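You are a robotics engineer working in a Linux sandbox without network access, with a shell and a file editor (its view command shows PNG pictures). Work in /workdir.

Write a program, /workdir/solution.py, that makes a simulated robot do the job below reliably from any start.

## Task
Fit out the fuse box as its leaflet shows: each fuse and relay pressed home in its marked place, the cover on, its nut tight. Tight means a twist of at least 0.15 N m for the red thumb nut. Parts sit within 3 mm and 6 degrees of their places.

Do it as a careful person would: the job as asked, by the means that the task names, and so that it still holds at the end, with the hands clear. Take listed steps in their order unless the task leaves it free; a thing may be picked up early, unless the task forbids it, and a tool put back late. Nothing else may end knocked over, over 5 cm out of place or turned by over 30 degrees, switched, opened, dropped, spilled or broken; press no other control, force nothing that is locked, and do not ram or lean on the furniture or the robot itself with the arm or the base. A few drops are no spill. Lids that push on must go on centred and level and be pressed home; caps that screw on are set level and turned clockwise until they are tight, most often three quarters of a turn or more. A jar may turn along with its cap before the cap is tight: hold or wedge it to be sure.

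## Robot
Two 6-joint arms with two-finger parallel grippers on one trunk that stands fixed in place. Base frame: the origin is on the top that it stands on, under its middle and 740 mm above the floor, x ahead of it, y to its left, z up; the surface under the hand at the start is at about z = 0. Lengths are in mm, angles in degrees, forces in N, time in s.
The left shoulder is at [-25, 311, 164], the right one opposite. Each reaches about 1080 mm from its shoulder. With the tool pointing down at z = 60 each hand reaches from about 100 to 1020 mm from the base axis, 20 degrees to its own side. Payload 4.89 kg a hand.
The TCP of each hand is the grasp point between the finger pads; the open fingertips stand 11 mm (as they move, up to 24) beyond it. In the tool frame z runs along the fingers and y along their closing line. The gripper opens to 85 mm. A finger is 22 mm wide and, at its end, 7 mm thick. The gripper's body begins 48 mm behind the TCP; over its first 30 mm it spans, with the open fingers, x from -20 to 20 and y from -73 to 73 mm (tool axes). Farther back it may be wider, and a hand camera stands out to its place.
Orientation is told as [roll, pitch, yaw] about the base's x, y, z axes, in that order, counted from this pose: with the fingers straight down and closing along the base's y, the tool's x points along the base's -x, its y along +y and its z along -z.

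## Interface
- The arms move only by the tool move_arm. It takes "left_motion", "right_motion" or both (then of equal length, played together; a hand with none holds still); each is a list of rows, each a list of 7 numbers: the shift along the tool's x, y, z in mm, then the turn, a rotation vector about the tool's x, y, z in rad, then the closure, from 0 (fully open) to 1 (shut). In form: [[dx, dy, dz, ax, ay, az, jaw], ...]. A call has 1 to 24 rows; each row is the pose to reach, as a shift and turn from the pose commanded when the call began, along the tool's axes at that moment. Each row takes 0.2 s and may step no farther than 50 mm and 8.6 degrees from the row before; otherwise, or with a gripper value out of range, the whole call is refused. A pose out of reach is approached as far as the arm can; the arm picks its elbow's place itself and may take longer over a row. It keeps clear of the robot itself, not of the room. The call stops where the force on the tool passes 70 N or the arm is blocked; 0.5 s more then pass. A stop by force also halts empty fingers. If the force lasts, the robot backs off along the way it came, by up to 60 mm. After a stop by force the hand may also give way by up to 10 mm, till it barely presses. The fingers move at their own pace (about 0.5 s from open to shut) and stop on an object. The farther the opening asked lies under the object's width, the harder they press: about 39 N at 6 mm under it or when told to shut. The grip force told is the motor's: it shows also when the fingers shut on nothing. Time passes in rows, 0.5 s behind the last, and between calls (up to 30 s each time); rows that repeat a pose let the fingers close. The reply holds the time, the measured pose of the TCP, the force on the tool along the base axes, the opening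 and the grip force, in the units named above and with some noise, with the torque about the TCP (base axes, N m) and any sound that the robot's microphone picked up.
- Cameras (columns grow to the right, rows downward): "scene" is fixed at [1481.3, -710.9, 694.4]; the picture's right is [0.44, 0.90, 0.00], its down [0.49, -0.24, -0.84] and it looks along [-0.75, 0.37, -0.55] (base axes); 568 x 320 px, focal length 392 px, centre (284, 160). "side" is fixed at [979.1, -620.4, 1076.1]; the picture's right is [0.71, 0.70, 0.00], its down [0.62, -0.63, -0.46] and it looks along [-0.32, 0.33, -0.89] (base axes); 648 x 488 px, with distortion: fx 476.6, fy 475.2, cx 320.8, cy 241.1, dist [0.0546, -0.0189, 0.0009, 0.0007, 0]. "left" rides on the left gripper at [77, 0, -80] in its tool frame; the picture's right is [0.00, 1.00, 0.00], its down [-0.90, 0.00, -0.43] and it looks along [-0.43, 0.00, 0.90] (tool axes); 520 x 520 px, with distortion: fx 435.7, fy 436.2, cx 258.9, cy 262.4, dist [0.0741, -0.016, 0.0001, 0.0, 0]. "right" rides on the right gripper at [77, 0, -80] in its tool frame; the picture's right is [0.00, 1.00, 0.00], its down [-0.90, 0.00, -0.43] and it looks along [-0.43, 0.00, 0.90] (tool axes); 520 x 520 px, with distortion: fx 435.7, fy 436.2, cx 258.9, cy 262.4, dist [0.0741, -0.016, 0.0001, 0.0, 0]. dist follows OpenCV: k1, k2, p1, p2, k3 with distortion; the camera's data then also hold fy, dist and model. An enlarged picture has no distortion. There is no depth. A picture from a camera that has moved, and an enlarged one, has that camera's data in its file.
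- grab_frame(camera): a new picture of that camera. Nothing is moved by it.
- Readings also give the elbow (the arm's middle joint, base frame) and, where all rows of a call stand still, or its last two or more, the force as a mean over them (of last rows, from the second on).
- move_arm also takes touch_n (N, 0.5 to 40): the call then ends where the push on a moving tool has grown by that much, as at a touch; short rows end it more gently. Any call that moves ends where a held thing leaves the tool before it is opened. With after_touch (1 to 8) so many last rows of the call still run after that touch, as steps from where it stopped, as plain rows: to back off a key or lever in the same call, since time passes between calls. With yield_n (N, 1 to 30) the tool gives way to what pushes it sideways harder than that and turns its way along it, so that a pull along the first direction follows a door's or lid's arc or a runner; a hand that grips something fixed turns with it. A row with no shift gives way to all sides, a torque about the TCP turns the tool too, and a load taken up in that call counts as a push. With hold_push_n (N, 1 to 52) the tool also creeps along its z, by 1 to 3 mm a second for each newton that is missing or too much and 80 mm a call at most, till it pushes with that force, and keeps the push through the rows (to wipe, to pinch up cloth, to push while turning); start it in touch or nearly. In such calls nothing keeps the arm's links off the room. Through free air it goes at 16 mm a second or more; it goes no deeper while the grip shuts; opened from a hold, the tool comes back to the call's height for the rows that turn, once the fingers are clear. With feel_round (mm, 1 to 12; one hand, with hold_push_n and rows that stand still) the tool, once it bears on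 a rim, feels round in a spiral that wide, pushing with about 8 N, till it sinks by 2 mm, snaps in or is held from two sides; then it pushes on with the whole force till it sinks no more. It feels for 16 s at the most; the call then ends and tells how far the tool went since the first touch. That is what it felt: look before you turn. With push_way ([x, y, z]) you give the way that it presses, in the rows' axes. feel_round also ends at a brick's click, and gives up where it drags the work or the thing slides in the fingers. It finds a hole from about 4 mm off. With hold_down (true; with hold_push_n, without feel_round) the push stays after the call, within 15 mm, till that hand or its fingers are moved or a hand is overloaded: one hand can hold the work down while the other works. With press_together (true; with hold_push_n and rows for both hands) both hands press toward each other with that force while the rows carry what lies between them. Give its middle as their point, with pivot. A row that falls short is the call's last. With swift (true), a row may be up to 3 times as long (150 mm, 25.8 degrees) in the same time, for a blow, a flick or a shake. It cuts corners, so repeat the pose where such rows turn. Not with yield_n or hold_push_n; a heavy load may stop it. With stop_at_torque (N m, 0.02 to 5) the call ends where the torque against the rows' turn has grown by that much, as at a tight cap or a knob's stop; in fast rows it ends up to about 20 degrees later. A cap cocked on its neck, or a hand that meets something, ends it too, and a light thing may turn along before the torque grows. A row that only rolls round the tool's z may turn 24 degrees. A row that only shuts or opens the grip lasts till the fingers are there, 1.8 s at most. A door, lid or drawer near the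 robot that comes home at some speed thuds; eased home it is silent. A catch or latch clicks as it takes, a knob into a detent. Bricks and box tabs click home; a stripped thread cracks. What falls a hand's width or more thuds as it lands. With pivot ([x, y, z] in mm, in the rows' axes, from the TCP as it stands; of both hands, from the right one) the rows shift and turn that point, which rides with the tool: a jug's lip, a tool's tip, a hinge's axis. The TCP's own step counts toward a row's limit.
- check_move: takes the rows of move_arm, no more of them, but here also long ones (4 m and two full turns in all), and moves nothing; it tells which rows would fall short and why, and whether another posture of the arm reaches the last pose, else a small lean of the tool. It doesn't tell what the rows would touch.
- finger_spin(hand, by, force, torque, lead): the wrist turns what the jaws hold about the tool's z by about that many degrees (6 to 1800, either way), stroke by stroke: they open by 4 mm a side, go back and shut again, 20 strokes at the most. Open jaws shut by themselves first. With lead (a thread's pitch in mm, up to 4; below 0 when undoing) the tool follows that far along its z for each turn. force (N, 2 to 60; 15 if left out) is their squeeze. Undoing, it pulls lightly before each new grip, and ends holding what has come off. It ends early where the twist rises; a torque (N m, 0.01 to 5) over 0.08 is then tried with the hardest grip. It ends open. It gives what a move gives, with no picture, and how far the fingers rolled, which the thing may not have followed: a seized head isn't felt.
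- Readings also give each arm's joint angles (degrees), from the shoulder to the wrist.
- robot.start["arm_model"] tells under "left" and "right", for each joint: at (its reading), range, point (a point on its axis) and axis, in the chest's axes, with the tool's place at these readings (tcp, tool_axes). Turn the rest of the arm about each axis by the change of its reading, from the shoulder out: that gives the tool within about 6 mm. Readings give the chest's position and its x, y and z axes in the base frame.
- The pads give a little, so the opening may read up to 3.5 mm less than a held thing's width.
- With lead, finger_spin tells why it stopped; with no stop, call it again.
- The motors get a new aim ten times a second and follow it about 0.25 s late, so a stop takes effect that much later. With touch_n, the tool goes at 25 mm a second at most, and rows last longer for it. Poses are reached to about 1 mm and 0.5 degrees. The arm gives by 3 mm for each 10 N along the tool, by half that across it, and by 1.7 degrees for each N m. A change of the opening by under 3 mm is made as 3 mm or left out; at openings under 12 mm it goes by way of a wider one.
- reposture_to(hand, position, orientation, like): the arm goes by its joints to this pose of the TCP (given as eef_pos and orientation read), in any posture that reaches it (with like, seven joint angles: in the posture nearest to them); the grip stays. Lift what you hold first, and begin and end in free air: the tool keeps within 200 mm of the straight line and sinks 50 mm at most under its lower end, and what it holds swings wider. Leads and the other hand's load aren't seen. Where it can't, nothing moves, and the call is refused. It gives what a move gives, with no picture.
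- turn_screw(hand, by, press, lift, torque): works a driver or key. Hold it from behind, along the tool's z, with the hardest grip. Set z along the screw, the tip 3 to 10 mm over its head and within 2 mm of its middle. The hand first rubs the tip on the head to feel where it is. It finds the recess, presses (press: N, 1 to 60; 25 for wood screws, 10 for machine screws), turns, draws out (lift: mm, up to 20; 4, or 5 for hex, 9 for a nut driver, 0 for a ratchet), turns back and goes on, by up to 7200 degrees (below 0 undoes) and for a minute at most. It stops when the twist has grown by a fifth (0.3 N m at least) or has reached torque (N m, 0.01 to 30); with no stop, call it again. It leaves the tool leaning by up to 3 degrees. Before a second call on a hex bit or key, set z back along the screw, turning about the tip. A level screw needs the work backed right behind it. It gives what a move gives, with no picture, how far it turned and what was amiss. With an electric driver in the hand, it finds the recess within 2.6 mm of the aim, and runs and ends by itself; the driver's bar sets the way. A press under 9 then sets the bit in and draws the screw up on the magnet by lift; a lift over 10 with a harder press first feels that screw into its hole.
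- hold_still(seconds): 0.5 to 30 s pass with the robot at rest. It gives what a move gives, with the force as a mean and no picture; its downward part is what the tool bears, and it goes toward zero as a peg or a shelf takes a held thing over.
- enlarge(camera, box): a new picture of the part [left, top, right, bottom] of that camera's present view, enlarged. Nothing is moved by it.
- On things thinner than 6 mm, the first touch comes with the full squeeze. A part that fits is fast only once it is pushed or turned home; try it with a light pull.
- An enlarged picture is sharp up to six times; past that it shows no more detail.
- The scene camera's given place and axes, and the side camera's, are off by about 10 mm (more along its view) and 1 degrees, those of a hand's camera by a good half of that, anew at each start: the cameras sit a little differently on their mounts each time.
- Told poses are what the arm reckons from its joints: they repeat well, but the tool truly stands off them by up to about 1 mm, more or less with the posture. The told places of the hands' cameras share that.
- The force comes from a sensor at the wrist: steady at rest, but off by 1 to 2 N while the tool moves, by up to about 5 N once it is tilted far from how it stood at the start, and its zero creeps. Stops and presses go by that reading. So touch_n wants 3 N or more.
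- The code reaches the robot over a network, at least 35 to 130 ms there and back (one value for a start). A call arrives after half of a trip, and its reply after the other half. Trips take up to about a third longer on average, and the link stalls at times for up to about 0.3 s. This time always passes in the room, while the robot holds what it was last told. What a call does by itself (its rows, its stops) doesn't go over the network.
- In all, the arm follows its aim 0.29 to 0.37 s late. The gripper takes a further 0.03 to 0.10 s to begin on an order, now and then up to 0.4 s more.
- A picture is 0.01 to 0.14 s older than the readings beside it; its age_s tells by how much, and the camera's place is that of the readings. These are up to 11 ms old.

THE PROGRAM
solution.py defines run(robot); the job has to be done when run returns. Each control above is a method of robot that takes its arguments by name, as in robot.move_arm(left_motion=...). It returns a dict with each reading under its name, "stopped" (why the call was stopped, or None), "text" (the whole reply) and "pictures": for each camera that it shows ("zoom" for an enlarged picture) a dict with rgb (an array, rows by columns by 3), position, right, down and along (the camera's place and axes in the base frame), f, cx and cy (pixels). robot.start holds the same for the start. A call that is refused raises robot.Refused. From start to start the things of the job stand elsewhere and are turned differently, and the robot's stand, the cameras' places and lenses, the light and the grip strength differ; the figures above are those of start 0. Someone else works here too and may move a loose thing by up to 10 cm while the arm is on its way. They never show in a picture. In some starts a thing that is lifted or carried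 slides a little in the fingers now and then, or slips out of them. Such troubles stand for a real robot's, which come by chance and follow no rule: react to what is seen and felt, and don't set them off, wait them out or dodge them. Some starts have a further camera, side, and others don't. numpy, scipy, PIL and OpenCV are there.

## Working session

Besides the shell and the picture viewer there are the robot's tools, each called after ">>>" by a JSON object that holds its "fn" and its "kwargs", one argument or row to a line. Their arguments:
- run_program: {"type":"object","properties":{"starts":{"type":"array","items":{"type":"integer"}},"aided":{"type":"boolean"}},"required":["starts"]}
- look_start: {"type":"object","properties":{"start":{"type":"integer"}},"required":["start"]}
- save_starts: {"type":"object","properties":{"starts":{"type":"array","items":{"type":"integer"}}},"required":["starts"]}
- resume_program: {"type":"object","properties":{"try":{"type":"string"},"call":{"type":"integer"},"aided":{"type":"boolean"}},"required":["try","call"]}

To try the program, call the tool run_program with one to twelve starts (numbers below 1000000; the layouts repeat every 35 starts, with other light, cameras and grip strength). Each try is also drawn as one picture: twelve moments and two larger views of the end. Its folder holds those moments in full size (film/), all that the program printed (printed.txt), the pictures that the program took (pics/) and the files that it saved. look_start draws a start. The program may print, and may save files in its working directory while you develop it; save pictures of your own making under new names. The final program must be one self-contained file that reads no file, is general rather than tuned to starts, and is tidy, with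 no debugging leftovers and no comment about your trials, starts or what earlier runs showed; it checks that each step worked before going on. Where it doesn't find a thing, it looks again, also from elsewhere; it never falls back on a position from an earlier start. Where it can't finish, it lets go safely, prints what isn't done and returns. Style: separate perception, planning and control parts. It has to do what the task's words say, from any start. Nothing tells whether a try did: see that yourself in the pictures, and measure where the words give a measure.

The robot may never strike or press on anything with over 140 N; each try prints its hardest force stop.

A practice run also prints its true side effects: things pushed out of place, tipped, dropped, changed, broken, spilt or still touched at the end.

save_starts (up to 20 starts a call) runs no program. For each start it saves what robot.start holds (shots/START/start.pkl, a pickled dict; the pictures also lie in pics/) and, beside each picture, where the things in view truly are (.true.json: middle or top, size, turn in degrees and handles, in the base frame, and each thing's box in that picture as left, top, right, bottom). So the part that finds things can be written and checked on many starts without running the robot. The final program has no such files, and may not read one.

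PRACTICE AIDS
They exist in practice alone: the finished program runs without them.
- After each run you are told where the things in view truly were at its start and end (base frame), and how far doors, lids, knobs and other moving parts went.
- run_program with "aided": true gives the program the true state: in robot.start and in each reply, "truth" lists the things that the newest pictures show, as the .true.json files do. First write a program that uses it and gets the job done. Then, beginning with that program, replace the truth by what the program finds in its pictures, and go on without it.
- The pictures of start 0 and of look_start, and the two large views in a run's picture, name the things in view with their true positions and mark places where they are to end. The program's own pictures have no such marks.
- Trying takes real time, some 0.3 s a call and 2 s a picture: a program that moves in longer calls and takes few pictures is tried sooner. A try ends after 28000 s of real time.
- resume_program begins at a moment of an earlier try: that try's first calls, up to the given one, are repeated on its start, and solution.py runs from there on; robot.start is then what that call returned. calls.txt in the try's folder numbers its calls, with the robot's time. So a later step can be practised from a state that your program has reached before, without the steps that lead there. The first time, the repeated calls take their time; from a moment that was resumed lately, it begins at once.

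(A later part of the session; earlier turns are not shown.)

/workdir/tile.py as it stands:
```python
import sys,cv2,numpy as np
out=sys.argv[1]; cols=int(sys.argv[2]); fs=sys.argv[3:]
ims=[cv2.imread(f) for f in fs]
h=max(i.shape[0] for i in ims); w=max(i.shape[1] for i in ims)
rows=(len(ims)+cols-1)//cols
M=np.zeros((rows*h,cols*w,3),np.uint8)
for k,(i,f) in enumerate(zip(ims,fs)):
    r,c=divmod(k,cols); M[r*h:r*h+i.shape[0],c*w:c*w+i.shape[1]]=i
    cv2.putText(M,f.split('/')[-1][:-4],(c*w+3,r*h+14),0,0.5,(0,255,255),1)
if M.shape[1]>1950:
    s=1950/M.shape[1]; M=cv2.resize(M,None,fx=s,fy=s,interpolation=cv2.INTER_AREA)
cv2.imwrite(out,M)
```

>>> {"fn": "run_program", "kwargs": {
  "starts": [35,36,37,38,39,40,41,42,43,44,45,46],
  "aided": true
}}

```text
start 35: the program ran to its end; ended at 89 s after 59 calls; force stops 0; side effects: none; picture: runs/008_start35/film.png
truly, at the start (base frame, mm): fuse block middle [856.0, -236.0, 47.0], turned 4.0 degrees; clear fuse cover middle [1066.0, -268.0, 34.0], turned 83.0 degrees; large yellow fuse middle [503.0, -317.0, 4.0], turned -162.0 degrees; large green fuse middle [686.0, -455.0, 4.0], turned -6.0 degrees; large orange fuse middle [807.0, -448.0, 4.0], turned 119.0 degrees; large red fuse middle [562.0, -429.0, 4.0], turned 11.0 degrees; large blue fuse middle [486.0, -423.0, 4.0], turned 154.0 degrees; large white fuse middle [874.0, -419.0, 4.0], turned 102.0 degrees; black relay middle [564.0, -216.0, 14.0], turned -90.0 degrees; grey relay middle [736.0, -441.0, 14.0], turned 80.0 degrees; red thumb nut middle [1000.0, -430.0, 8.0], turned 145.0 degrees; model boat leaflet middle [519.0, 30.0, 133.0], turned -90.0 degrees; cabin roof middle [372.0, 30.0, 21.0], turned -90.0 degrees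; roof rest middle [372.0, 30.0, 6.0], turned -90.0 degrees; model water can middle [325.0, -403.0, 25.0], turned -90.0 degrees; mushroom vent middle [325.0, -351.0, 20.0], turned -90.0 degrees
truly, at the end (base frame, mm): fuse block middle [856.0, -236.0, 47.0], turned 4.0 degrees; clear fuse cover middle [1066.0, -268.0, 34.0], turned 83.0 degrees; large yellow fuse middle [503.0, -317.0, 4.0], turned -162.0 degrees; large green fuse middle [686.0, -455.0, 4.0], turned -6.0 degrees; large orange fuse middle [807.0, -448.0, 4.0], turned 119.0 degrees; large red fuse middle [562.0, -429.0, 4.0], turned 11.0 degrees; large blue fuse middle [486.0, -423.0, 4.0], turned 154.0 degrees; large white fuse middle [874.0, -419.0, 4.0], turned 102.0 degrees; black relay middle [564.0, -216.0, 14.0], turned -90.0 degrees; grey relay middle [736.0, -441.0, 14.0], turned 80.0 degrees; red thumb nut middle [1000.0, -430.0, 8.0], turned 145.0 degrees; model water can middle [325.0, -403.0, 25.0], turned -90.0 degrees; mushroom vent middle [325.0, -351.0, 20.0], turned -90.0 degrees; model chimney middle [325.0, -299.0, 30.0], turned -90.0 degrees; peg board middle [290.0, -325.0, 8.0], turned -90.0 degrees; fuse stand middle [648.0, -315.0, 9.0], turned 0.0 degrees

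start 36: the program ran to its end; ended at 79 s after 59 calls; force stops 0; side effects: none; picture: runs/008_start36/film.png
truly, at the start (base frame, mm): fuse block middle [857.0, -221.0, 47.0], turned 1.0 degrees; clear fuse cover middle [941.0, -386.0, 34.0], turned -168.0 degrees; large yellow fuse middle [538.0, -219.0, 4.0], turned -95.0 degrees; large green fuse middle [635.0, -491.0, 4.0], turned -58.0 degrees; large orange fuse middle [776.0, -439.0, 4.0], turned 25.0 degrees; large red fuse middle [552.0, -365.0, 4.0], turned -101.0 degrees; large blue fuse middle [786.0, -385.0, 4.0], turned -65.0 degrees; large white fuse middle [502.0, -292.0, 4.0], turned 96.0 degrees; black relay middle [620.0, -270.0, 26.0], turned 0.0 degrees; grey relay middle [541.0, -439.0, 14.0], turned -90.0 degrees; red thumb nut middle [1081.0, -410.0, 8.0], turned -142.0 degrees; model boat leaflet middle [519.0, 30.0, 133.0], turned -90.0 degrees; cabin roof middle [372.0, 30.0, 21.0], turned -90.0 degrees; roof rest middle [372.0, 30.0, 6.0], turned -90.0 degrees; model water can middle [325.0, -403.0, 25.0], turned -90.0 degrees; model hull middle [255.0, 30.0, 26.0], turned -90.0 degrees
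truly, at the end (base frame, mm): fuse block middle [857.0, -221.0, 47.0], turned 1.0 degrees; clear fuse cover middle [941.0, -386.0, 34.0], turned -168.0 degrees; large yellow fuse middle [538.0, -219.0, 4.0], turned -95.0 degrees; large green fuse middle [635.0, -491.0, 4.0], turned -58.0 degrees; large orange fuse middle [776.0, -439.0, 4.0], turned 25.0 degrees; large red fuse middle [552.0, -365.0, 4.0], turned -101.0 degrees; large blue fuse middle [786.0, -385.0, 4.0], turned -65.0 degrees; large white fuse middle [502.0, -292.0, 4.0], turned 96.0 degrees; black relay middle [620.0, -270.0, 26.0], turned 0.0 degrees; grey relay middle [541.0, -439.0, 14.0], turned -90.0 degrees; red thumb nut middle [1081.0, -410.0, 8.0], turned -142.0 degrees; model water can middle [325.0, -403.0, 25.0], turned -90.0 degrees; mushroom vent middle [325.0, -351.0, 20.0], turned -90.0 degrees; fuse stand middle [648.0, -315.0, 9.0], turned 0.0 degrees; model chimney middle [325.0, -299.0, 30.0], turned -90.0 degrees; mushroom vent middle [325.0, -247.0, 20.0], turned -90.0 degrees

start 37: the program ran to its end; ended at 89 s after 64 calls; force stops 0; side effects: none; picture: runs/008_start37/film.png
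truly, at the start (base frame, mm): fuse block middle [856.0, -226.0, 47.0], turned -4.0 degrees; clear fuse cover middle [1077.0, -277.0, 34.0], turned 86.0 degrees; large yellow fuse middle [743.0, -350.0, 4.0], turned -159.0 degrees; large green fuse middle [546.0, -361.0, 4.0], turned 39.0 degrees; large orange fuse middle [811.0, -334.0, 4.0], turned 99.0 degrees; large red fuse middle [567.0, -423.0, 4.0], turned -83.0 degrees; large blue fuse middle [735.0, -445.0, 4.0], turned 72.0 degrees; large white fuse middle [505.0, -284.0, 4.0], turned 88.0 degrees; black relay middle [799.0, -406.0, 14.0], turned -177.0 degrees; grey relay middle [883.0, -382.0, 14.0], turned 68.0 degrees; red thumb nut middle [871.0, -454.0, 8.0], turned 152.0 degrees; model boat leaflet middle [519.0, 30.0, 133.0], turned -90.0 degrees; cabin roof middle [372.0, 30.0, 21.0], turned -90.0 degrees; fuse box leaflet middle [870.0, -31.0, 133.0], turned 0.0 degrees; model water can middle [325.0, -403.0, 25.0], turned -90.0 degrees; model hull middle [255.0, 30.0, 26.0], turned -90.0 degrees
truly, at the end (base frame, mm): fuse block middle [856.0, -226.0, 47.0], turned -4.0 degrees; clear fuse cover middle [1077.0, -277.0, 34.0], turned 86.0 degrees; large yellow fuse middle [743.0, -350.0, 4.0], turned -159.0 degrees; large green fuse middle [546.0, -361.0, 4.0], turned 39.0 degrees; large orange fuse middle [811.0, -334.0, 4.0], turned 99.0 degrees; large red fuse middle [567.0, -423.0, 4.0], turned -83.0 degrees; large blue fuse middle [735.0, -445.0, 4.0], turned 72.0 degrees; large white fuse middle [505.0, -284.0, 4.0], turned 88.0 degrees; black relay middle [799.0, -406.0, 14.0], turned -177.0 degrees; grey relay middle [883.0, -382.0, 14.0], turned 68.0 degrees; red thumb nut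 middle [871.0, -454.0, 8.0], turned 152.0 degrees; mushroom vent middle [325.0, -247.0, 20.0], turned -90.0 degrees; model boat leaflet middle [519.0, 30.0, 133.0], turned -90.0 degrees; model chimney middle [325.0, -299.0, 30.0], turned -90.0 degrees; mushroom vent middle [325.0, -351.0, 20.0], turned -90.0 degrees; model tiller middle [255.0, -310.0, 37.0], turned -90.0 degrees

start 38: the program ran to its end; ended at 83 s after 59 calls; force stops 0; side effects: none; picture: runs/008_start38/film.png
truly, at the start (base frame, mm): fuse block middle [860.0, -235.0, 47.0], turned 0.0 degrees; clear fuse cover middle [1085.0, -257.0, 34.0], turned 88.0 degrees; large yellow fuse middle [693.0, -456.0, 4.0], turned 8.0 degrees; large green fuse middle [702.0, -157.0, 4.0], turned -180.0 degrees; large orange fuse middle [577.0, -471.0, 4.0], turned -7.0 degrees; large red fuse middle [898.0, -394.0, 4.0], turned -81.0 degrees; large blue fuse middle [774.0, -342.0, 4.0], turned 74.0 degrees; large white fuse middle [832.0, -368.0, 4.0], turned 62.0 degrees; black relay middle [547.0, -392.0, 14.0], turned -121.0 degrees; grey relay middle [767.0, -420.0, 14.0], turned 166.0 degrees; red thumb nut middle [967.0, -359.0, 8.0], turned -5.0 degrees; model boat leaflet middle [519.0, 30.0, 133.0], turned -90.0 degrees; cabin roof middle [372.0, 30.0, 21.0], turned -90.0 degrees; roof rest middle [372.0, 30.0, 6.0], turned -90.0 degrees; model water can middle [325.0, -403.0, 25.0], turned -90.0 degrees; mushroom vent middle [325.0, -351.0, 20.0], turned -90.0 degrees
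truly, at the end (base frame, mm): fuse block middle [860.0, -235.0, 47.0], turned 0.0 degrees; clear fuse cover middle [1085.0, -257.0, 34.0], turned 88.0 degrees; large yellow fuse middle [693.0, -456.0, 4.0], turned 8.0 degrees; large green fuse middle [702.0, -157.0, 4.0], turned -180.0 degrees; large orange fuse middle [577.0, -471.0, 4.0], turned -7.0 degrees; large red fuse middle [898.0, -394.0, 4.0], turned -81.0 degrees; large blue fuse middle [774.0, -342.0, 4.0], turned 74.0 degrees; large white fuse middle [832.0, -368.0, 4.0], turned 62.0 degrees; black relay middle [547.0, -392.0, 14.0], turned -121.0 degrees; grey relay middle [767.0, -420.0, 14.0], turned 166.0 degrees; red thumb nut middle [967.0, -359.0, 8.0], turned -5.0 degrees; fuse stand middle [648.0, -315.0, 9.0], turned 0.0 degrees; model water can middle [325.0, -403.0, 25.0], turned -90.0 degrees; mushroom vent middle [325.0, -351.0, 20.0], turned -90.0 degrees; model chimney middle [325.0, -299.0, 30.0], turned -90.0 degrees; mushroom vent middle [325.0, -247.0, 20.0], turned -90.0 degrees

start 39: the program ran to its end; ended at 83 s after 60 calls; force stops 0; side effects: none; picture: runs/008_start39/film.png
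truly, at the start (base frame, mm): fuse block middle [860.0, -235.0, 47.0], turned 0.0 degrees; clear fuse cover middle [1087.0, -286.0, 34.0], turned 88.0 degrees; large yellow fuse middle [891.0, -376.0, 4.0], turned -67.0 degrees; large green fuse middle [794.0, -463.0, 4.0], turned 80.0 degrees; large orange fuse middle [563.0, -465.0, 4.0], turned 72.0 degrees; large red fuse middle [734.0, -414.0, 4.0], turned -179.0 degrees; large blue fuse middle [772.0, -336.0, 4.0], turned 63.0 degrees; large white fuse middle [969.0, -434.0, 4.0], turned -122.0 degrees; black relay middle [543.0, -355.0, 14.0], turned 125.0 degrees; grey relay middle [841.0, -444.0, 14.0], turned 90.0 degrees; red thumb nut middle [916.0, -428.0, 8.0], turned 90.0 degrees; model boat leaflet middle [519.0, 30.0, 133.0], turned -90.0 degrees; cabin roof middle [372.0, 30.0, 21.0], turned -90.0 degrees; roof rest middle [372.0, 30.0, 6.0], turned -90.0 degrees; fuse box leaflet middle [869.0, -38.0, 133.0], turned 1.0 degrees; fuse stand middle [648.0, -315.0, 9.0], turned 0.0 degrees
truly, at the end (base frame, mm): fuse block middle [860.0, -235.0, 47.0], turned 0.0 degrees; clear fuse cover middle [1087.0, -286.0, 34.0], turned 88.0 degrees; large yellow fuse middle [891.0, -376.0, 4.0], turned -67.0 degrees; large green fuse middle [794.0, -463.0, 4.0], turned 80.0 degrees; large orange fuse middle [563.0, -465.0, 4.0], turned 72.0 degrees; large red fuse middle [734.0, -414.0, 4.0], turned -179.0 degrees; large blue fuse middle [772.0, -336.0, 4.0], turned 63.0 degrees; large white fuse middle [969.0, -434.0, 4.0], turned -122.0 degrees; black relay middle [543.0, -355.0, 14.0], turned 125.0 degrees; grey relay middle [841.0, -444.0, 14.0], turned 90.0 degrees; red thumb nut middle [916.0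, -428.0, 8.0], turned 90.0 degrees; fuse stand middle [648.0, -315.0, 9.0], turned 0.0 degrees; model water can middle [325.0, -403.0, 25.0], turned -90.0 degrees; mushroom vent middle [325.0, -351.0, 20.0], turned -90.0 degrees; model chimney middle [325.0, -299.0, 30.0], turned -90.0 degrees; mushroom vent middle [325.0, -247.0, 20.0], turned -90.0 degrees

start 40: the program ran to its end; ended at 75 s after 57 calls; force stops 0; side effects: none; picture: runs/008_start40/film.png
truly, at the start (base frame, mm): fuse block middle [890.0, -302.0, 47.0], turned -73.0 degrees; clear fuse cover middle [1073.0, -308.0, 34.0], turned 95.0 degrees; large yellow fuse middle [564.0, -441.0, 4.0], turned 114.0 degrees; large green fuse middle [743.0, -444.0, 4.0], turned -166.0 degrees; large orange fuse middle [532.0, -260.0, 4.0], turned -52.0 degrees; large red fuse middle [738.0, -294.0, 4.0], turned -125.0 degrees; large blue fuse middle [466.0, -323.0, 4.0], turned -100.0 degrees; large white fuse middle [751.0, -368.0, 4.0], turned -1.0 degrees; black relay middle [740.0, -185.0, 14.0], turned 171.0 degrees; grey relay middle [674.0, -462.0, 14.0], turned 107.0 degrees; red thumb nut middle [1101.0, -440.0, 8.0], turned 152.0 degrees; model boat leaflet middle [519.0, 30.0, 133.0], turned -90.0 degrees; model water can middle [325.0, -403.0, 25.0], turned -90.0 degrees; mushroom vent middle [325.0, -351.0, 20.0], turned -90.0 degrees; bow board middle [255.0, -403.0, 32.0], turned -90.0 degrees; model chimney middle [325.0, -299.0, 30.0], turned -90.0 degrees
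truly, at the end (base frame, mm): fuse block middle [890.0, -302.0, 47.0], turned -73.0 degrees; clear fuse cover middle [1073.0, -308.0, 34.0], turned 95.0 degrees; large yellow fuse middle [564.0, -441.0, 4.0], turned 114.0 degrees; large green fuse middle [743.0, -444.0, 4.0], turned -166.0 degrees; large orange fuse middle [532.0, -260.0, 4.0], turned -52.0 degrees; large red fuse middle [738.0, -294.0, 4.0], turned -125.0 degrees; large blue fuse middle [466.0, -323.0, 4.0], turned -100.0 degrees; large white fuse middle [751.0, -368.0, 4.0], turned -1.0 degrees; black relay middle [740.0, -185.0, 14.0], turned 171.0 degrees; grey relay middle [674.0, -462.0, 14.0], turned 107.0 degrees; red thumb nut middle [1101.0, -440.0, 8.0], turned 152.0 degrees; model chimney middle [325.0, -299.0, 30.0], turned -90.0 degrees; mushroom vent middle [325.0, -351.0, 20.0], turned -90.0 degrees; model tiller middle [255.0, -310.0, 37.0], turned -90.0 degrees; model water can middle [325.0, -403.0, 25.0], turned -90.0 degrees; model headlamp middle [255.0, -351.0, 25.0], turned -90.0 degrees

start 41: the program ran to its end; ended at 79 s after 59 calls; force stops 0; side effects: none; picture: runs/008_start41/film.png
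truly, at the start (base frame, mm): fuse block middle [860.0, -235.0, 47.0], turned 0.0 degrees; clear fuse cover middle [1086.0, -339.0, 34.0], turned 95.0 degrees; large yellow fuse middle [724.0, -244.0, 9.0], turned 172.0 degrees; large green fuse middle [832.0, -358.0, 4.0], turned 68.0 degrees; large orange fuse middle [658.0, -168.0, 4.0], turned 150.0 degrees; large red fuse middle [496.0, -304.0, 4.0], turned -53.0 degrees; large blue fuse middle [514.0, -397.0, 4.0], turned -73.0 degrees; large white fuse middle [737.0, -352.0, 4.0], turned 41.0 degrees; black relay middle [854.0, -416.0, 14.0], turned -176.0 degrees; grey relay middle [767.0, -434.0, 14.0], turned -43.0 degrees; red thumb nut middle [933.0, -386.0, 8.0], turned 169.0 degrees; model boat leaflet middle [519.0, 30.0, 133.0], turned -90.0 degrees; model water can middle [325.0, -403.0, 25.0], turned -90.0 degrees; fuse stand middle [648.0, -315.0, 9.0], turned 0.0 degrees; mushroom vent middle [325.0, -351.0, 20.0], turned -90.0 degrees; model chimney middle [325.0, -299.0, 30.0], turned -90.0 degrees
truly, at the end (base frame, mm): fuse block middle [860.0, -235.0, 47.0], turned 0.0 degrees; clear fuse cover middle [1086.0, -339.0, 34.0], turned 95.0 degrees; large yellow fuse middle [724.0, -244.0, 9.0], turned 172.0 degrees; large green fuse middle [832.0, -358.0, 4.0], turned 68.0 degrees; large orange fuse middle [658.0, -168.0, 4.0], turned 150.0 degrees; large red fuse middle [496.0, -304.0, 4.0], turned -53.0 degrees; large blue fuse middle [514.0, -397.0, 4.0], turned -73.0 degrees; large white fuse middle [737.0, -352.0, 4.0], turned 41.0 degrees; black relay middle [854.0, -416.0, 14.0], turned -176.0 degrees; grey relay middle [767.0, -434.0, 14.0], turned -43.0 degrees; red thumb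 nut middle [933.0, -386.0, 8.0], turned 169.0 degrees; model chimney middle [325.0, -299.0, 30.0], turned -90.0 degrees; mushroom vent middle [325.0, -351.0, 20.0], turned -90.0 degrees; model water can middle [325.0, -403.0, 25.0], turned -90.0 degrees; mushroom vent middle [325.0, -247.0, 20.0], turned -90.0 degrees; model tiller middle [255.0, -310.0, 37.0], turned -90.0 degrees

start 42: the program ran to its end; ended at 94 s after 66 calls; force stops 0; side effects: none; picture: runs/008_start42/film.png
truly, at the start (base frame, mm): fuse block middle [813.0, -288.0, 47.0], turned -6.0 degrees; clear fuse cover middle [1032.0, -316.0, 34.0], turned 87.0 degrees; large yellow fuse middle [880.0, -446.0, 4.0], turned 170.0 degrees; large green fuse middle [794.0, -427.0, 4.0], turned -5.0 degrees; large orange fuse middle [508.0, -510.0, 4.0], turned 47.0 degrees; large red fuse middle [759.0, -494.0, 4.0], turned 11.0 degrees; large blue fuse middle [446.0, -381.0, 4.0], turned -96.0 degrees; large white fuse middle [821.0, -483.0, 4.0], turned 117.0 degrees; black relay middle [495.0, -314.0, 14.0], turned 9.0 degrees; grey relay middle [707.0, -419.0, 14.0], turned 55.0 degrees; red thumb nut middle [1066.0, -465.0, 8.0], turned 22.0 degrees; model boat leaflet middle [469.0, -20.0, 133.0], turned -90.0 degrees; model water can middle [275.0, -453.0, 25.0], turned -90.0 degrees; mushroom vent middle [275.0, -401.0, 20.0], turned -90.0 degrees; bow board middle [205.0, -453.0, 32.0], turned -90.0 degrees; model chimney middle [275.0, -349.0, 30.0], turned -90.0 degrees
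truly, at the end (base frame, mm): fuse block middle [813.0, -288.0, 47.0], turned -6.0 degrees; clear fuse cover middle [1032.0, -316.0, 34.0], turned 87.0 degrees; large yellow fuse middle [880.0, -446.0, 4.0], turned 170.0 degrees; large green fuse middle [794.0, -427.0, 4.0], turned -5.0 degrees; large orange fuse middle [508.0, -510.0, 4.0], turned 47.0 degrees; large red fuse middle [759.0, -494.0, 4.0], turned 11.0 degrees; large blue fuse middle [446.0, -381.0, 4.0], turned -96.0 degrees; large white fuse middle [821.0, -483.0, 4.0], turned 117.0 degrees; black relay middle [495.0, -314.0, 14.0], turned 9.0 degrees; grey relay middle [707.0, -419.0, 14.0], turned 55.0 degrees; red thumb nut middle [1066.0, -465.0, 8.0], turned 22.0 degrees; model chimney middle [275.0, -349.0, 30.0], turned -90.0 degrees; fuse stand middle [598.0, -365.0, 9.0], turned 0.0 degrees; mushroom vent middle [275.0, -401.0, 20.0], turned -90.0 degrees; mushroom vent middle [275.0, -297.0, 20.0], turned -90.0 degrees; model water can middle [275.0, -453.0, 25.0], turned -90.0 degrees
truly, parts that move: kitchen scale tare button slides from 0 (shut) to 2 (open) mm: -0 at the start, -0 to -0 on the way, -0 at the end

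start 43: the program ran to its end; ended at 80 s after 58 calls; force stops 0; side effects: none; picture: runs/008_start43/film.png
truly, at the start (base frame, mm): fuse block middle [864.0, -282.0, 47.0], turned -1.0 degrees; clear fuse cover middle [1081.0, -298.0, 34.0], turned 85.0 degrees; large yellow fuse middle [745.0, -498.0, 4.0], turned 45.0 degrees; large green fuse middle [1004.0, -451.0, 4.0], turned -73.0 degrees; large orange fuse middle [484.0, -419.0, 4.0], turned 33.0 degrees; large red fuse middle [485.0, -306.0, 4.0], turned -135.0 degrees; large blue fuse middle [553.0, -357.0, 4.0], turned 58.0 degrees; large white fuse middle [556.0, -297.0, 4.0], turned 14.0 degrees; black relay middle [825.0, -408.0, 14.0], turned 30.0 degrees; grey relay middle [692.0, -209.0, 14.0], turned 161.0 degrees; red thumb nut middle [878.0, -468.0, 8.0], turned 174.0 degrees; model boat leaflet middle [519.0, -20.0, 133.0], turned -90.0 degrees; model water can middle [325.0, -453.0, 25.0], turned -90.0 degrees; cabin roof middle [372.0, -20.0, 21.0], turned -90.0 degrees; bow board middle [255.0, -453.0, 32.0], turned -90.0 degrees; model chimney middle [325.0, -349.0, 30.0], turned -90.0 degrees
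truly, at the end (base frame, mm): fuse block middle [864.0, -282.0, 47.0], turned -1.0 degrees; clear fuse cover middle [1081.0, -298.0, 34.0], turned 85.0 degrees; large yellow fuse middle [745.0, -498.0, 4.0], turned 45.0 degrees; large green fuse middle [1004.0, -451.0, 4.0], turned -73.0 degrees; large orange fuse middle [484.0, -419.0, 4.0], turned 33.0 degrees; large red fuse middle [485.0, -306.0, 4.0], turned -135.0 degrees; large blue fuse middle [553.0, -357.0, 4.0], turned 58.0 degrees; large white fuse middle [556.0, -297.0, 4.0], turned 14.0 degrees; black relay middle [825.0, -408.0, 14.0], turned 30.0 degrees; grey relay middle [692.0, -209.0, 14.0], turned 161.0 degrees; red thumb nut middle [878.0, -468.0, 8.0], turned 174.0 degrees; model water can middle [325.0, -453.0, 25.0], turned -90.0 degrees; model chimney middle [325.0, -349.0, 30.0], turned -90.0 degrees; fuse stand middle [648.0, -365.0, 9.0], turned 0.0 degrees; mushroom vent middle [325.0, -297.0, 20.0], turned -90.0 degrees; peg board middle [290.0, -375.0, 8.0], turned -90.0 degrees

start 44: the program ran to its end; ended at 86 s after 63 calls; force stops 0; side effects: none; picture: runs/008_start44/film.png
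truly, at the start (base frame, mm): fuse block middle [874.0, -242.0, 47.0], turned -3.0 degrees; clear fuse cover middle [1086.0, -282.0, 34.0], turned 89.0 degrees; large yellow fuse middle [797.0, -446.0, 4.0], turned -46.0 degrees; large green fuse middle [520.0, -375.0, 4.0], turned -129.0 degrees; large orange fuse middle [859.0, -459.0, 4.0], turned -27.0 degrees; large red fuse middle [860.0, -356.0, 4.0], turned 162.0 degrees; large blue fuse middle [990.0, -423.0, 4.0], turned 9.0 degrees; large white fuse middle [968.0, -376.0, 4.0], turned -91.0 degrees; black relay middle [500.0, -295.0, 14.0], turned 50.0 degrees; grey relay middle [780.0, -381.0, 14.0], turned -178.0 degrees; red thumb nut middle [881.0, -408.0, 8.0], turned -177.0 degrees; model boat leaflet middle [519.0, 30.0, 133.0], turned -90.0 degrees; model water can middle [325.0, -403.0, 25.0], turned -90.0 degrees; cabin roof middle [372.0, 30.0, 21.0], turned -90.0 degrees; roof rest middle [372.0, 30.0, 6.0], turned -90.0 degrees; model chimney middle [325.0, -299.0, 30.0], turned -90.0 degrees
truly, at the end (base frame, mm): fuse block middle [874.0, -242.0, 47.0], turned -3.0 degrees; clear fuse cover middle [1086.0, -282.0, 34.0], turned 89.0 degrees; large yellow fuse middle [797.0, -446.0, 4.0], turned -46.0 degrees; large green fuse middle [520.0, -375.0, 4.0], turned -129.0 degrees; large orange fuse middle [859.0, -459.0, 4.0], turned -27.0 degrees; large red fuse middle [860.0, -356.0, 4.0], turned 162.0 degrees; large blue fuse middle [990.0, -423.0, 4.0], turned 9.0 degrees; large white fuse middle [968.0, -376.0, 4.0], turned -91.0 degrees; black relay middle [500.0, -295.0, 14.0], turned 50.0 degrees; grey relay middle [780.0, -381.0, 14.0], turned -178.0 degrees; red thumb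 nut middle [881.0, -408.0, 8.0], turned -177.0 degrees; model chimney middle [325.0, -299.0, 30.0], turned -90.0 degrees; mushroom vent middle [325.0, -247.0, 20.0], turned -90.0 degrees; model tiller middle [255.0, -310.0, 37.0], turned -90.0 degrees; mushroom vent middle [325.0, -351.0, 20.0], turned -90.0 degrees; model water can middle [325.0, -403.0, 25.0], turned -90.0 degrees

start 45: the program crashed; ended at 51 s after 40 calls; force stops 0; side effects: none; picture: runs/008_start45/film.png
truly, at the start (base frame, mm): fuse block middle [843.0, -235.0, 47.0], turned 0.0 degrees; clear fuse cover middle [1058.0, -331.0, 34.0], turned 83.0 degrees; large yellow fuse middle [665.0, -165.0, 4.0], turned -161.0 degrees; large green fuse middle [946.0, -436.0, 4.0], turned -61.0 degrees; large orange fuse middle [927.0, -369.0, 4.0], turned 27.0 degrees; large red fuse middle [766.0, -454.0, 4.0], turned -165.0 degrees; large blue fuse middle [826.0, -444.0, 4.0], turned 74.0 degrees; large white fuse middle [525.0, -243.0, 4.0], turned -131.0 degrees; black relay middle [753.0, -398.0, 14.0], turned 157.0 degrees; grey relay middle [539.0, -341.0, 14.0], turned -60.0 degrees; red thumb nut middle [846.0, -372.0, 8.0], turned 162.0 degrees; model boat leaflet middle [519.0, 30.0, 133.0], turned -90.0 degrees; model water can middle [325.0, -403.0, 25.0], turned -90.0 degrees; mushroom vent middle [325.0, -351.0, 20.0], turned -90.0 degrees; bow board middle [255.0, -403.0, 32.0], turned -90.0 degrees; model chimney middle [325.0, -299.0, 30.0], turned -90.0 degrees
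truly, at the end (base frame, mm): fuse block middle [843.0, -235.0, 47.0], turned 0.0 degrees; clear fuse cover middle [1058.0, -331.0, 34.0], turned 83.0 degrees; large yellow fuse middle [665.0, -165.0, 4.0], turned -161.0 degrees; large green fuse middle [946.0, -436.0, 4.0], turned -61.0 degrees; large orange fuse middle [927.0, -369.0, 4.0], turned 27.0 degrees; large red fuse middle [766.0, -454.0, 4.0], turned -165.0 degrees; large blue fuse middle [826.0, -444.0, 4.0], turned 74.0 degrees; large white fuse middle [525.0, -243.0, 4.0], turned -131.0 degrees; black relay middle [753.0, -398.0, 14.0], turned 157.0 degrees; grey relay middle [539.0, -341.0, 14.0], turned -60.0 degrees; red thumb nut middle [846.0, -372.0, 8.0], turned 162.0 degrees; fuse box leaflet middle [870.0, -31.0, 133.0], turned 0.0 degrees; diesel filter leaflet middle [890.0, 181.0, 133.0], turned 180.0 degrees; model boat leaflet middle [519.0, 30.0, 133.0], turned -90.0 degrees; brass thumb nut middle [880.0, 370.0, 124.0], turned -180.0 degrees; red cabin middle [340.0, 330.0, 21.0], turned -90.0 degrees
Traceback (most recent call last):
  File "solution.py", line 58, in run
    a.go(p,R,hold=2); zoom(P+[0,0,20 if 'cover' in n else 0],250 if 'cover' in n else 90,n)
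                      ~~~~^^^^^^^^^^^^^^^^^^^^^^^^^^^^^^^^^^^^^^^^^^^^^^^^^^^^^^^^^^^^^^^^^
  File "solution.py", line 45, in zoom
    a.pic(tag,box=[int(u-h),int(v-h),int(u+h),int(v+h)])
    ~~~~~^^^^^^^^^^^^^^^^^^^^^^^^^^^^^^^^^^^^^^^^^^^^^^^
  File "solution.py", line 27, in pic
    r=s.r.grab_frame(camera=cam) if box is None else s.r.enlarge(camera=cam,box=box)
                                                     ~~~~~~~~~~~^^^^^^^^^^^^^^^^^^^^
Refused: -73 is not a number from 0 to 520

start 46: the program ran to its end; ended at 84 s after 60 calls; force stops 0; side effects: none; picture: runs/008_start46/film.png
truly, at the start (base frame, mm): fuse block middle [873.0, -236.0, 47.0], turned -2.0 degrees; clear fuse cover middle [1067.0, -260.0, 34.0], turned 91.0 degrees; large yellow fuse middle [513.0, -322.0, 4.0], turned 106.0 degrees; large green fuse middle [540.0, -410.0, 4.0], turned 40.0 degrees; large orange fuse middle [907.0, -429.0, 4.0], turned 8.0 degrees; large red fuse middle [819.0, -356.0, 4.0], turned -43.0 degrees; large blue fuse middle [755.0, -410.0, 4.0], turned 155.0 degrees; large white fuse middle [838.0, -464.0, 4.0], turned -153.0 degrees; black relay middle [760.0, -356.0, 14.0], turned -79.0 degrees; grey relay middle [959.0, -363.0, 14.0], turned 99.0 degrees; red thumb nut middle [1025.0, -441.0, 8.0], turned 139.0 degrees; model boat leaflet middle [519.0, 30.0, 133.0], turned -90.0 degrees; model water can middle [325.0, -403.0, 25.0], turned -90.0 degrees; bow board middle [255.0, -403.0, 32.0], turned -90.0 degrees; mushroom vent middle [325.0, -351.0, 20.0], turned -90.0 degrees; cabin roof middle [372.0, 30.0, 21.0], turned -90.0 degrees
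truly, at the end (base frame, mm): fuse block middle [873.0, -236.0, 47.0], turned -2.0 degrees; clear fuse cover middle [1067.0, -260.0, 34.0], turned 91.0 degrees; large yellow fuse middle [513.0, -322.0, 4.0], turned 106.0 degrees; large green fuse middle [540.0, -410.0, 4.0], turned 40.0 degrees; large orange fuse middle [907.0, -429.0, 4.0], turned 8.0 degrees; large red fuse middle [819.0, -356.0, 4.0], turned -43.0 degrees; large blue fuse middle [755.0, -410.0, 4.0], turned 155.0 degrees; large white fuse middle [838.0, -464.0, 4.0], turned -153.0 degrees; black relay middle [760.0, -356.0, 14.0], turned -79.0 degrees; grey relay middle [959.0, -363.0, 14.0], turned 99.0 degrees; red thumb nut middle [1025.0, -441.0, 8.0], turned 139.0 degrees; model water can middle [325.0, -403.0, 25.0], turned -90.0 degrees; mushroom vent middle [325.0, -351.0, 20.0], turned -90.0 degrees; model chimney middle [325.0, -299.0, 30.0], turned -90.0 degrees; bow board middle [255.0, -403.0, 32.0], turned -90.0 degrees; model headlamp middle [255.0, -351.0, 25.0], turned -90.0 degrees
```

```bash
cd /workdir
cd dev; cat > m3.py <<'E'
from cv0 import *
import glob
rows=[]
for s in (36,38,41,43):
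    D=pickle.load(open(f'../runs/008_start{s}/log.pkl','rb'))
    print(s,list(D['start']['pictures']),[ (n,t['centre'],t['yaw']) for n,t in D['truth'].items() if 'leaflet' in n])
    rows.append(np.hstack([cv2.resize(D['log'][i]['pic']['rgb'],(390,390),interpolation=cv2.INTER_AREA) for i in (0,1,2,4,6)]))
cv2.imwrite('../v/t.png',np.vstack(rows)[...,::-1])
E
python3 m3.py
```

```text
36 ['scene', 'right', 'left', 'side'] [('model boat leaflet', [519.0, 30.0, 133.0], -90.0), ('fuse box leaflet', [870.0, -31.0, 133.0], 0.0)]
38 ['scene', 'right', 'left', 'side'] [('model boat leaflet', [519.0, 30.0, 133.0], -90.0), ('fuse box leaflet', [870.0, -31.0, 133.0], 0.0)]
41 ['scene', 'right', 'left', 'side'] [('model boat leaflet', [519.0, 30.0, 133.0], -90.0), ('fuse box leaflet', [889.0, -33.0, 133.0], 0.0)]
43 ['scene', 'right', 'left', 'side'] [('model boat leaflet', [519.0, -20.0, 133.0], -90.0), ('fuse box leaflet', [870.0, -81.0, 133.0], 0.0)]
```

View /workdir/v/t.png

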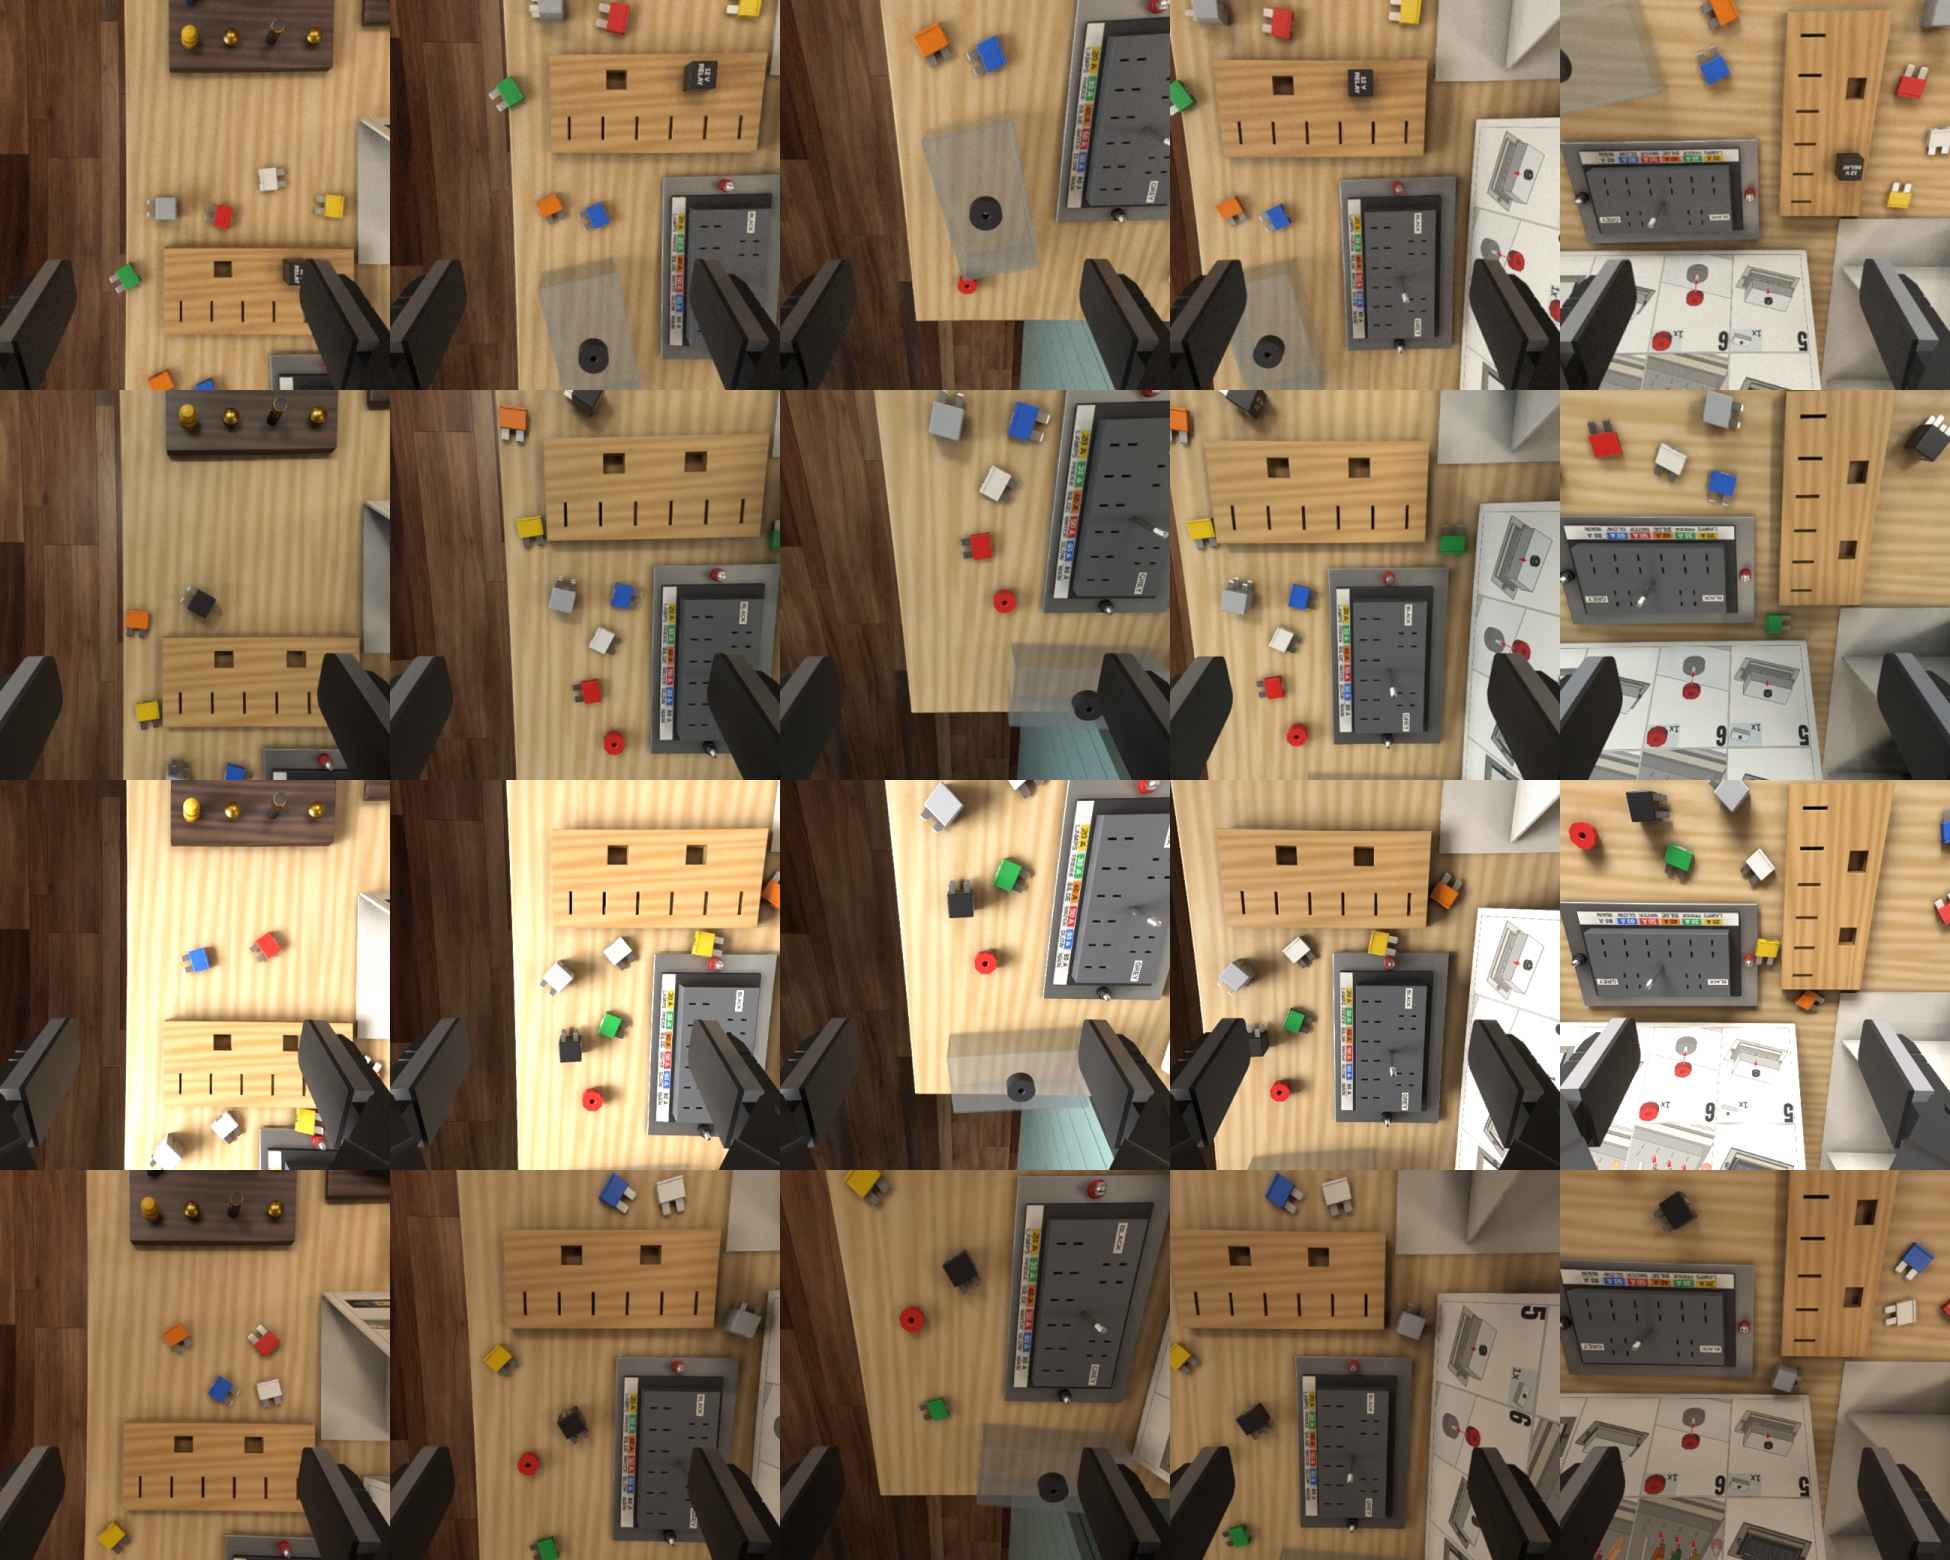

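```bash
cd /workdir; cat > dev/lib1.py <<'E'
import numpy as np, pickle, os
from scipy.spatial.transform import Rotation as Rot
R0=np.diag([-1.,1,-1]); np.set_printoptions(suppress=True,precision=1,linewidth=200)
def pose(p=(0,0,0),R=np.eye(3)):
    T=np.eye(4); T[:3,:3]=R; T[:3,3]=p; return T
def rot(ax,a): return Rot.from_euler(ax,a,degrees=True).as_matrix()
def ori(rpy): return rot('xyz',rpy)@R0
def up(T,h): return pose([0,0,h])@T
inv=np.linalg.inv
def tip(g): return np.interp(g,[0,13,30,43,60,85],[23.2,23.5,22.7,21.3,18.2,10.5])
class Arm:
    def __init__(s,robot):
        s.r=robot; s.st=robot.start; s.gap=s.st['right_finger_gap'] if s.st['right_finger_force']<5 else 0; s.log=[]; s.cmd=s.T
    @property
    def T(s): return pose(s.st['right_eef_pos'],ori(s.st['right_orientation']))
    def go(s,T,gap=None,step=40,rstep=7,hold=1,**kw):
        if gap is not None: s.gap=gap
        while True:
            D=inv(s.cmd)@T; d=D[:3,3]; rv=Rot.from_matrix(D[:3,:3]).as_rotvec()
            n=max(1,int(np.ceil(max(np.linalg.norm(d)/step,np.degrees(np.linalg.norm(rv))/rstep))))
            rows=[[*(d*k/n),*(rv*k/n),1-s.gap/85.3] for k in range(1,n+1)]
            rows+=[rows[-1]]*hold; done=len(rows)<=24; rows=rows[:24]
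            s.st=s.r.move_arm(right_motion=[[float(x) for x in r] for r in rows],**kw)
            s.cmd=s.cmd@pose(rows[-1][:3],Rot.from_rotvec(rows[-1][3:6]).as_matrix())
            if s.st['stopped'] or 'hold_push_n' in kw: s.cmd=s.T; break
            if done: break
        return s.st
    def fine(s,T,tol=.35):
        s.go(T,hold=2)
        for i in range(5):
            e=T[:3,3]-s.T[:3,3]
            if np.linalg.norm(e)<tol: break
            s.go(pose(e*.8)@s.cmd)
        print('  fine',i,T[:3,3]-s.T[:3,3])
    def grip(s,gap): s.go(s.cmd,gap,hold=3)
    def show(s,tag=''):
        t=s.st
        print(tag,t['right_eef_pos'],t['right_orientation'],'F',t['right_wrist_force'],t['right_moment'],'gap',t['right_finger_gap'],t['right_finger_force'],(t['stopped'] or '')[:60],{k:v for k,v in t.items() if k not in ('text','stopped','truth','pictures','t','arm_model') and not k.startswith(('left_','right_','chest','right joints','stopped in'))})
    def pic(s,tag='',cam='right',box=None):
        r=s.r.grab_frame(camera=cam) if box is None else s.r.enlarge(camera=cam,box=box)
        pic=list(r['pictures'].values())[0]
        s.log.append(dict(tag=tag,cam=cam,pic=pic,T=s.T,gap=s.st['right_finger_gap'],truth=r.get('truth')))
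        return pic
    def zoom(s,cam,P,size,tag=''):
        pic=s.r.start['pictures'][cam] if cam in s.r.start.get('pictures',{}) else pickle.load(open('/workdir/shots/0/start.pkl','rb'))['pictures'][cam]
        q=np.array(P)-pic['position']; z=q@pic['along']
        u=pic['cx']+pic['f']*(q@pic['right'])/z; v=pic['cy']+pic['f']*(q@pic['down'])/z; h=size/2/z*pic['f']
        s.pic(tag,cam,[int(u-h),int(v-h),int(u+h),int(v+h)])
    def save(s,name='log.pkl'): pickle.dump(s.log,open(name,'wb'))
def lying(c,yawb,h):
    b=np.array([np.cos(np.radians(yawb)),np.sin(np.radians(yawb)),0]); x=np.array([0,0,1.]); z=-b
    return pose([*c,h],np.c_[x,np.cross(z,x),z])
def sidegrasp(P,th,low,zlow,w):
    b=-P[:3,2]; U=np.array([0,0,1.]); t=np.radians(th)
    z=np.sin(t)*b-np.cos(t)*U; x=-(np.cos(t)*b+np.sin(t)*U)
    c=P[:3,3]-b*low; c[2]=zlow
    return pose(c-11*x-tip(w)*z,np.c_[x,np.cross(z,x),z])
BLOCK=pose([856,-236,0],rot('z',3.745))@pose([0.9,-1.4,0])
E
cat > dev/e6.py <<'E'
def run(robot):
    a=Arm(robot)
    robot.move_arm(left_motion=[[0,0,-30*k,0,0,0,0] for k in (1,2,3)]+[[0,40*k,-90,0,0,0,0] for k in range(1,7)])
    b=np.array([np.cos(np.radians(198)),np.sin(np.radians(198))])
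    P=lying(np.array([510.3,-316.1])+11*b,198,4.5)
    G=sidegrasp(P,15,21,1,29)
    a.go(up(G,120),42); a.go(up(G,30)); a.pic('pre'); a.go(up(G,8))
    a.go(up(G,-5),step=2,touch_n=4); a.show('table'); print(G[:3,3])
    a.go(up(a.cmd,2)); a.grip(0); a.show('grip'); G=a.T
    a.go(up(a.cmd,80)); a.show('lift'); a.pic('held',box=[130,230,400,500])
    H=inv(P)@G
    S=pose([674.5,-416,18],rot('z',-90))
    T=S@H; print(T)
    a.go(pose([640,-420,140],ori([0,0,-90]))); a.go(up(T,45)); a.show('over'); a.pic('held'); a.zoom('side',[674,-416,40],150)
    a.fine(up(T,16)); a.pic('h',box=[130,230,400,500])
    a.go(up(T,-2),step=2,touch_n=4); a.show('in'); print(T[:3,3]); a.zoom('side',[674,-416,40],150)
    a.grip(45); a.go(a.cmd@pose([0,0,-25])); a.pic('stood'); a.go(up(a.cmd,100))
    # regrasp
    G=pose([674.5,-416,18+7+23.5],ori([0,0,0]))
    a.go(up(G,60),22); a.pic('pre2',box=[130,230,400,500]); a.fine(up(G,25)); a.go(G,step=5,touch_n=5); a.show('down'); a.grip(0); a.show('grip2'); H=inv(S)@a.T
    a.go(up(a.cmd,70),step=10); a.show('lift'); a.pic('held2',box=[130,230,400,500])
    T=BLOCK@pose([-67.5,-24,34])@H; print(T)
    a.go(up(T,60)); a.fine(up(T,16)); a.pic('hover',box=[130,230,400,500]);a.zoom('side',T[:3,3],150)
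    a.go(up(T,-3),step=1.5,touch_n=5); a.show('touch'); print(T[:3,3]); a.pic('hover',box=[130,230,400,500])
    for k in range(9):
        a.go(up(a.cmd,-1.5)); a.show('push')
    a.go(up(a.cmd,3)); a.grip(20); a.go(up(a.cmd,60)); a.pic('done'); a.zoom('side',T[:3,3],150)
    a.save()
E
cat dev/lib1.py dev/e6.py > solution.py
cat > last.sh <<'E'
#!/bin/bash
# montage of the pictures of the newest run: last.sh cols [n]
R=$(ls -d /workdir/runs/* | tail -1); python3 /workdir/tile.py /workdir/v/t.png $1 $(ls $R/pics/*.png | grep -v /000_ | tail -${2:-100})
E
chmod +x last.sh
```

```text
(no output)
```

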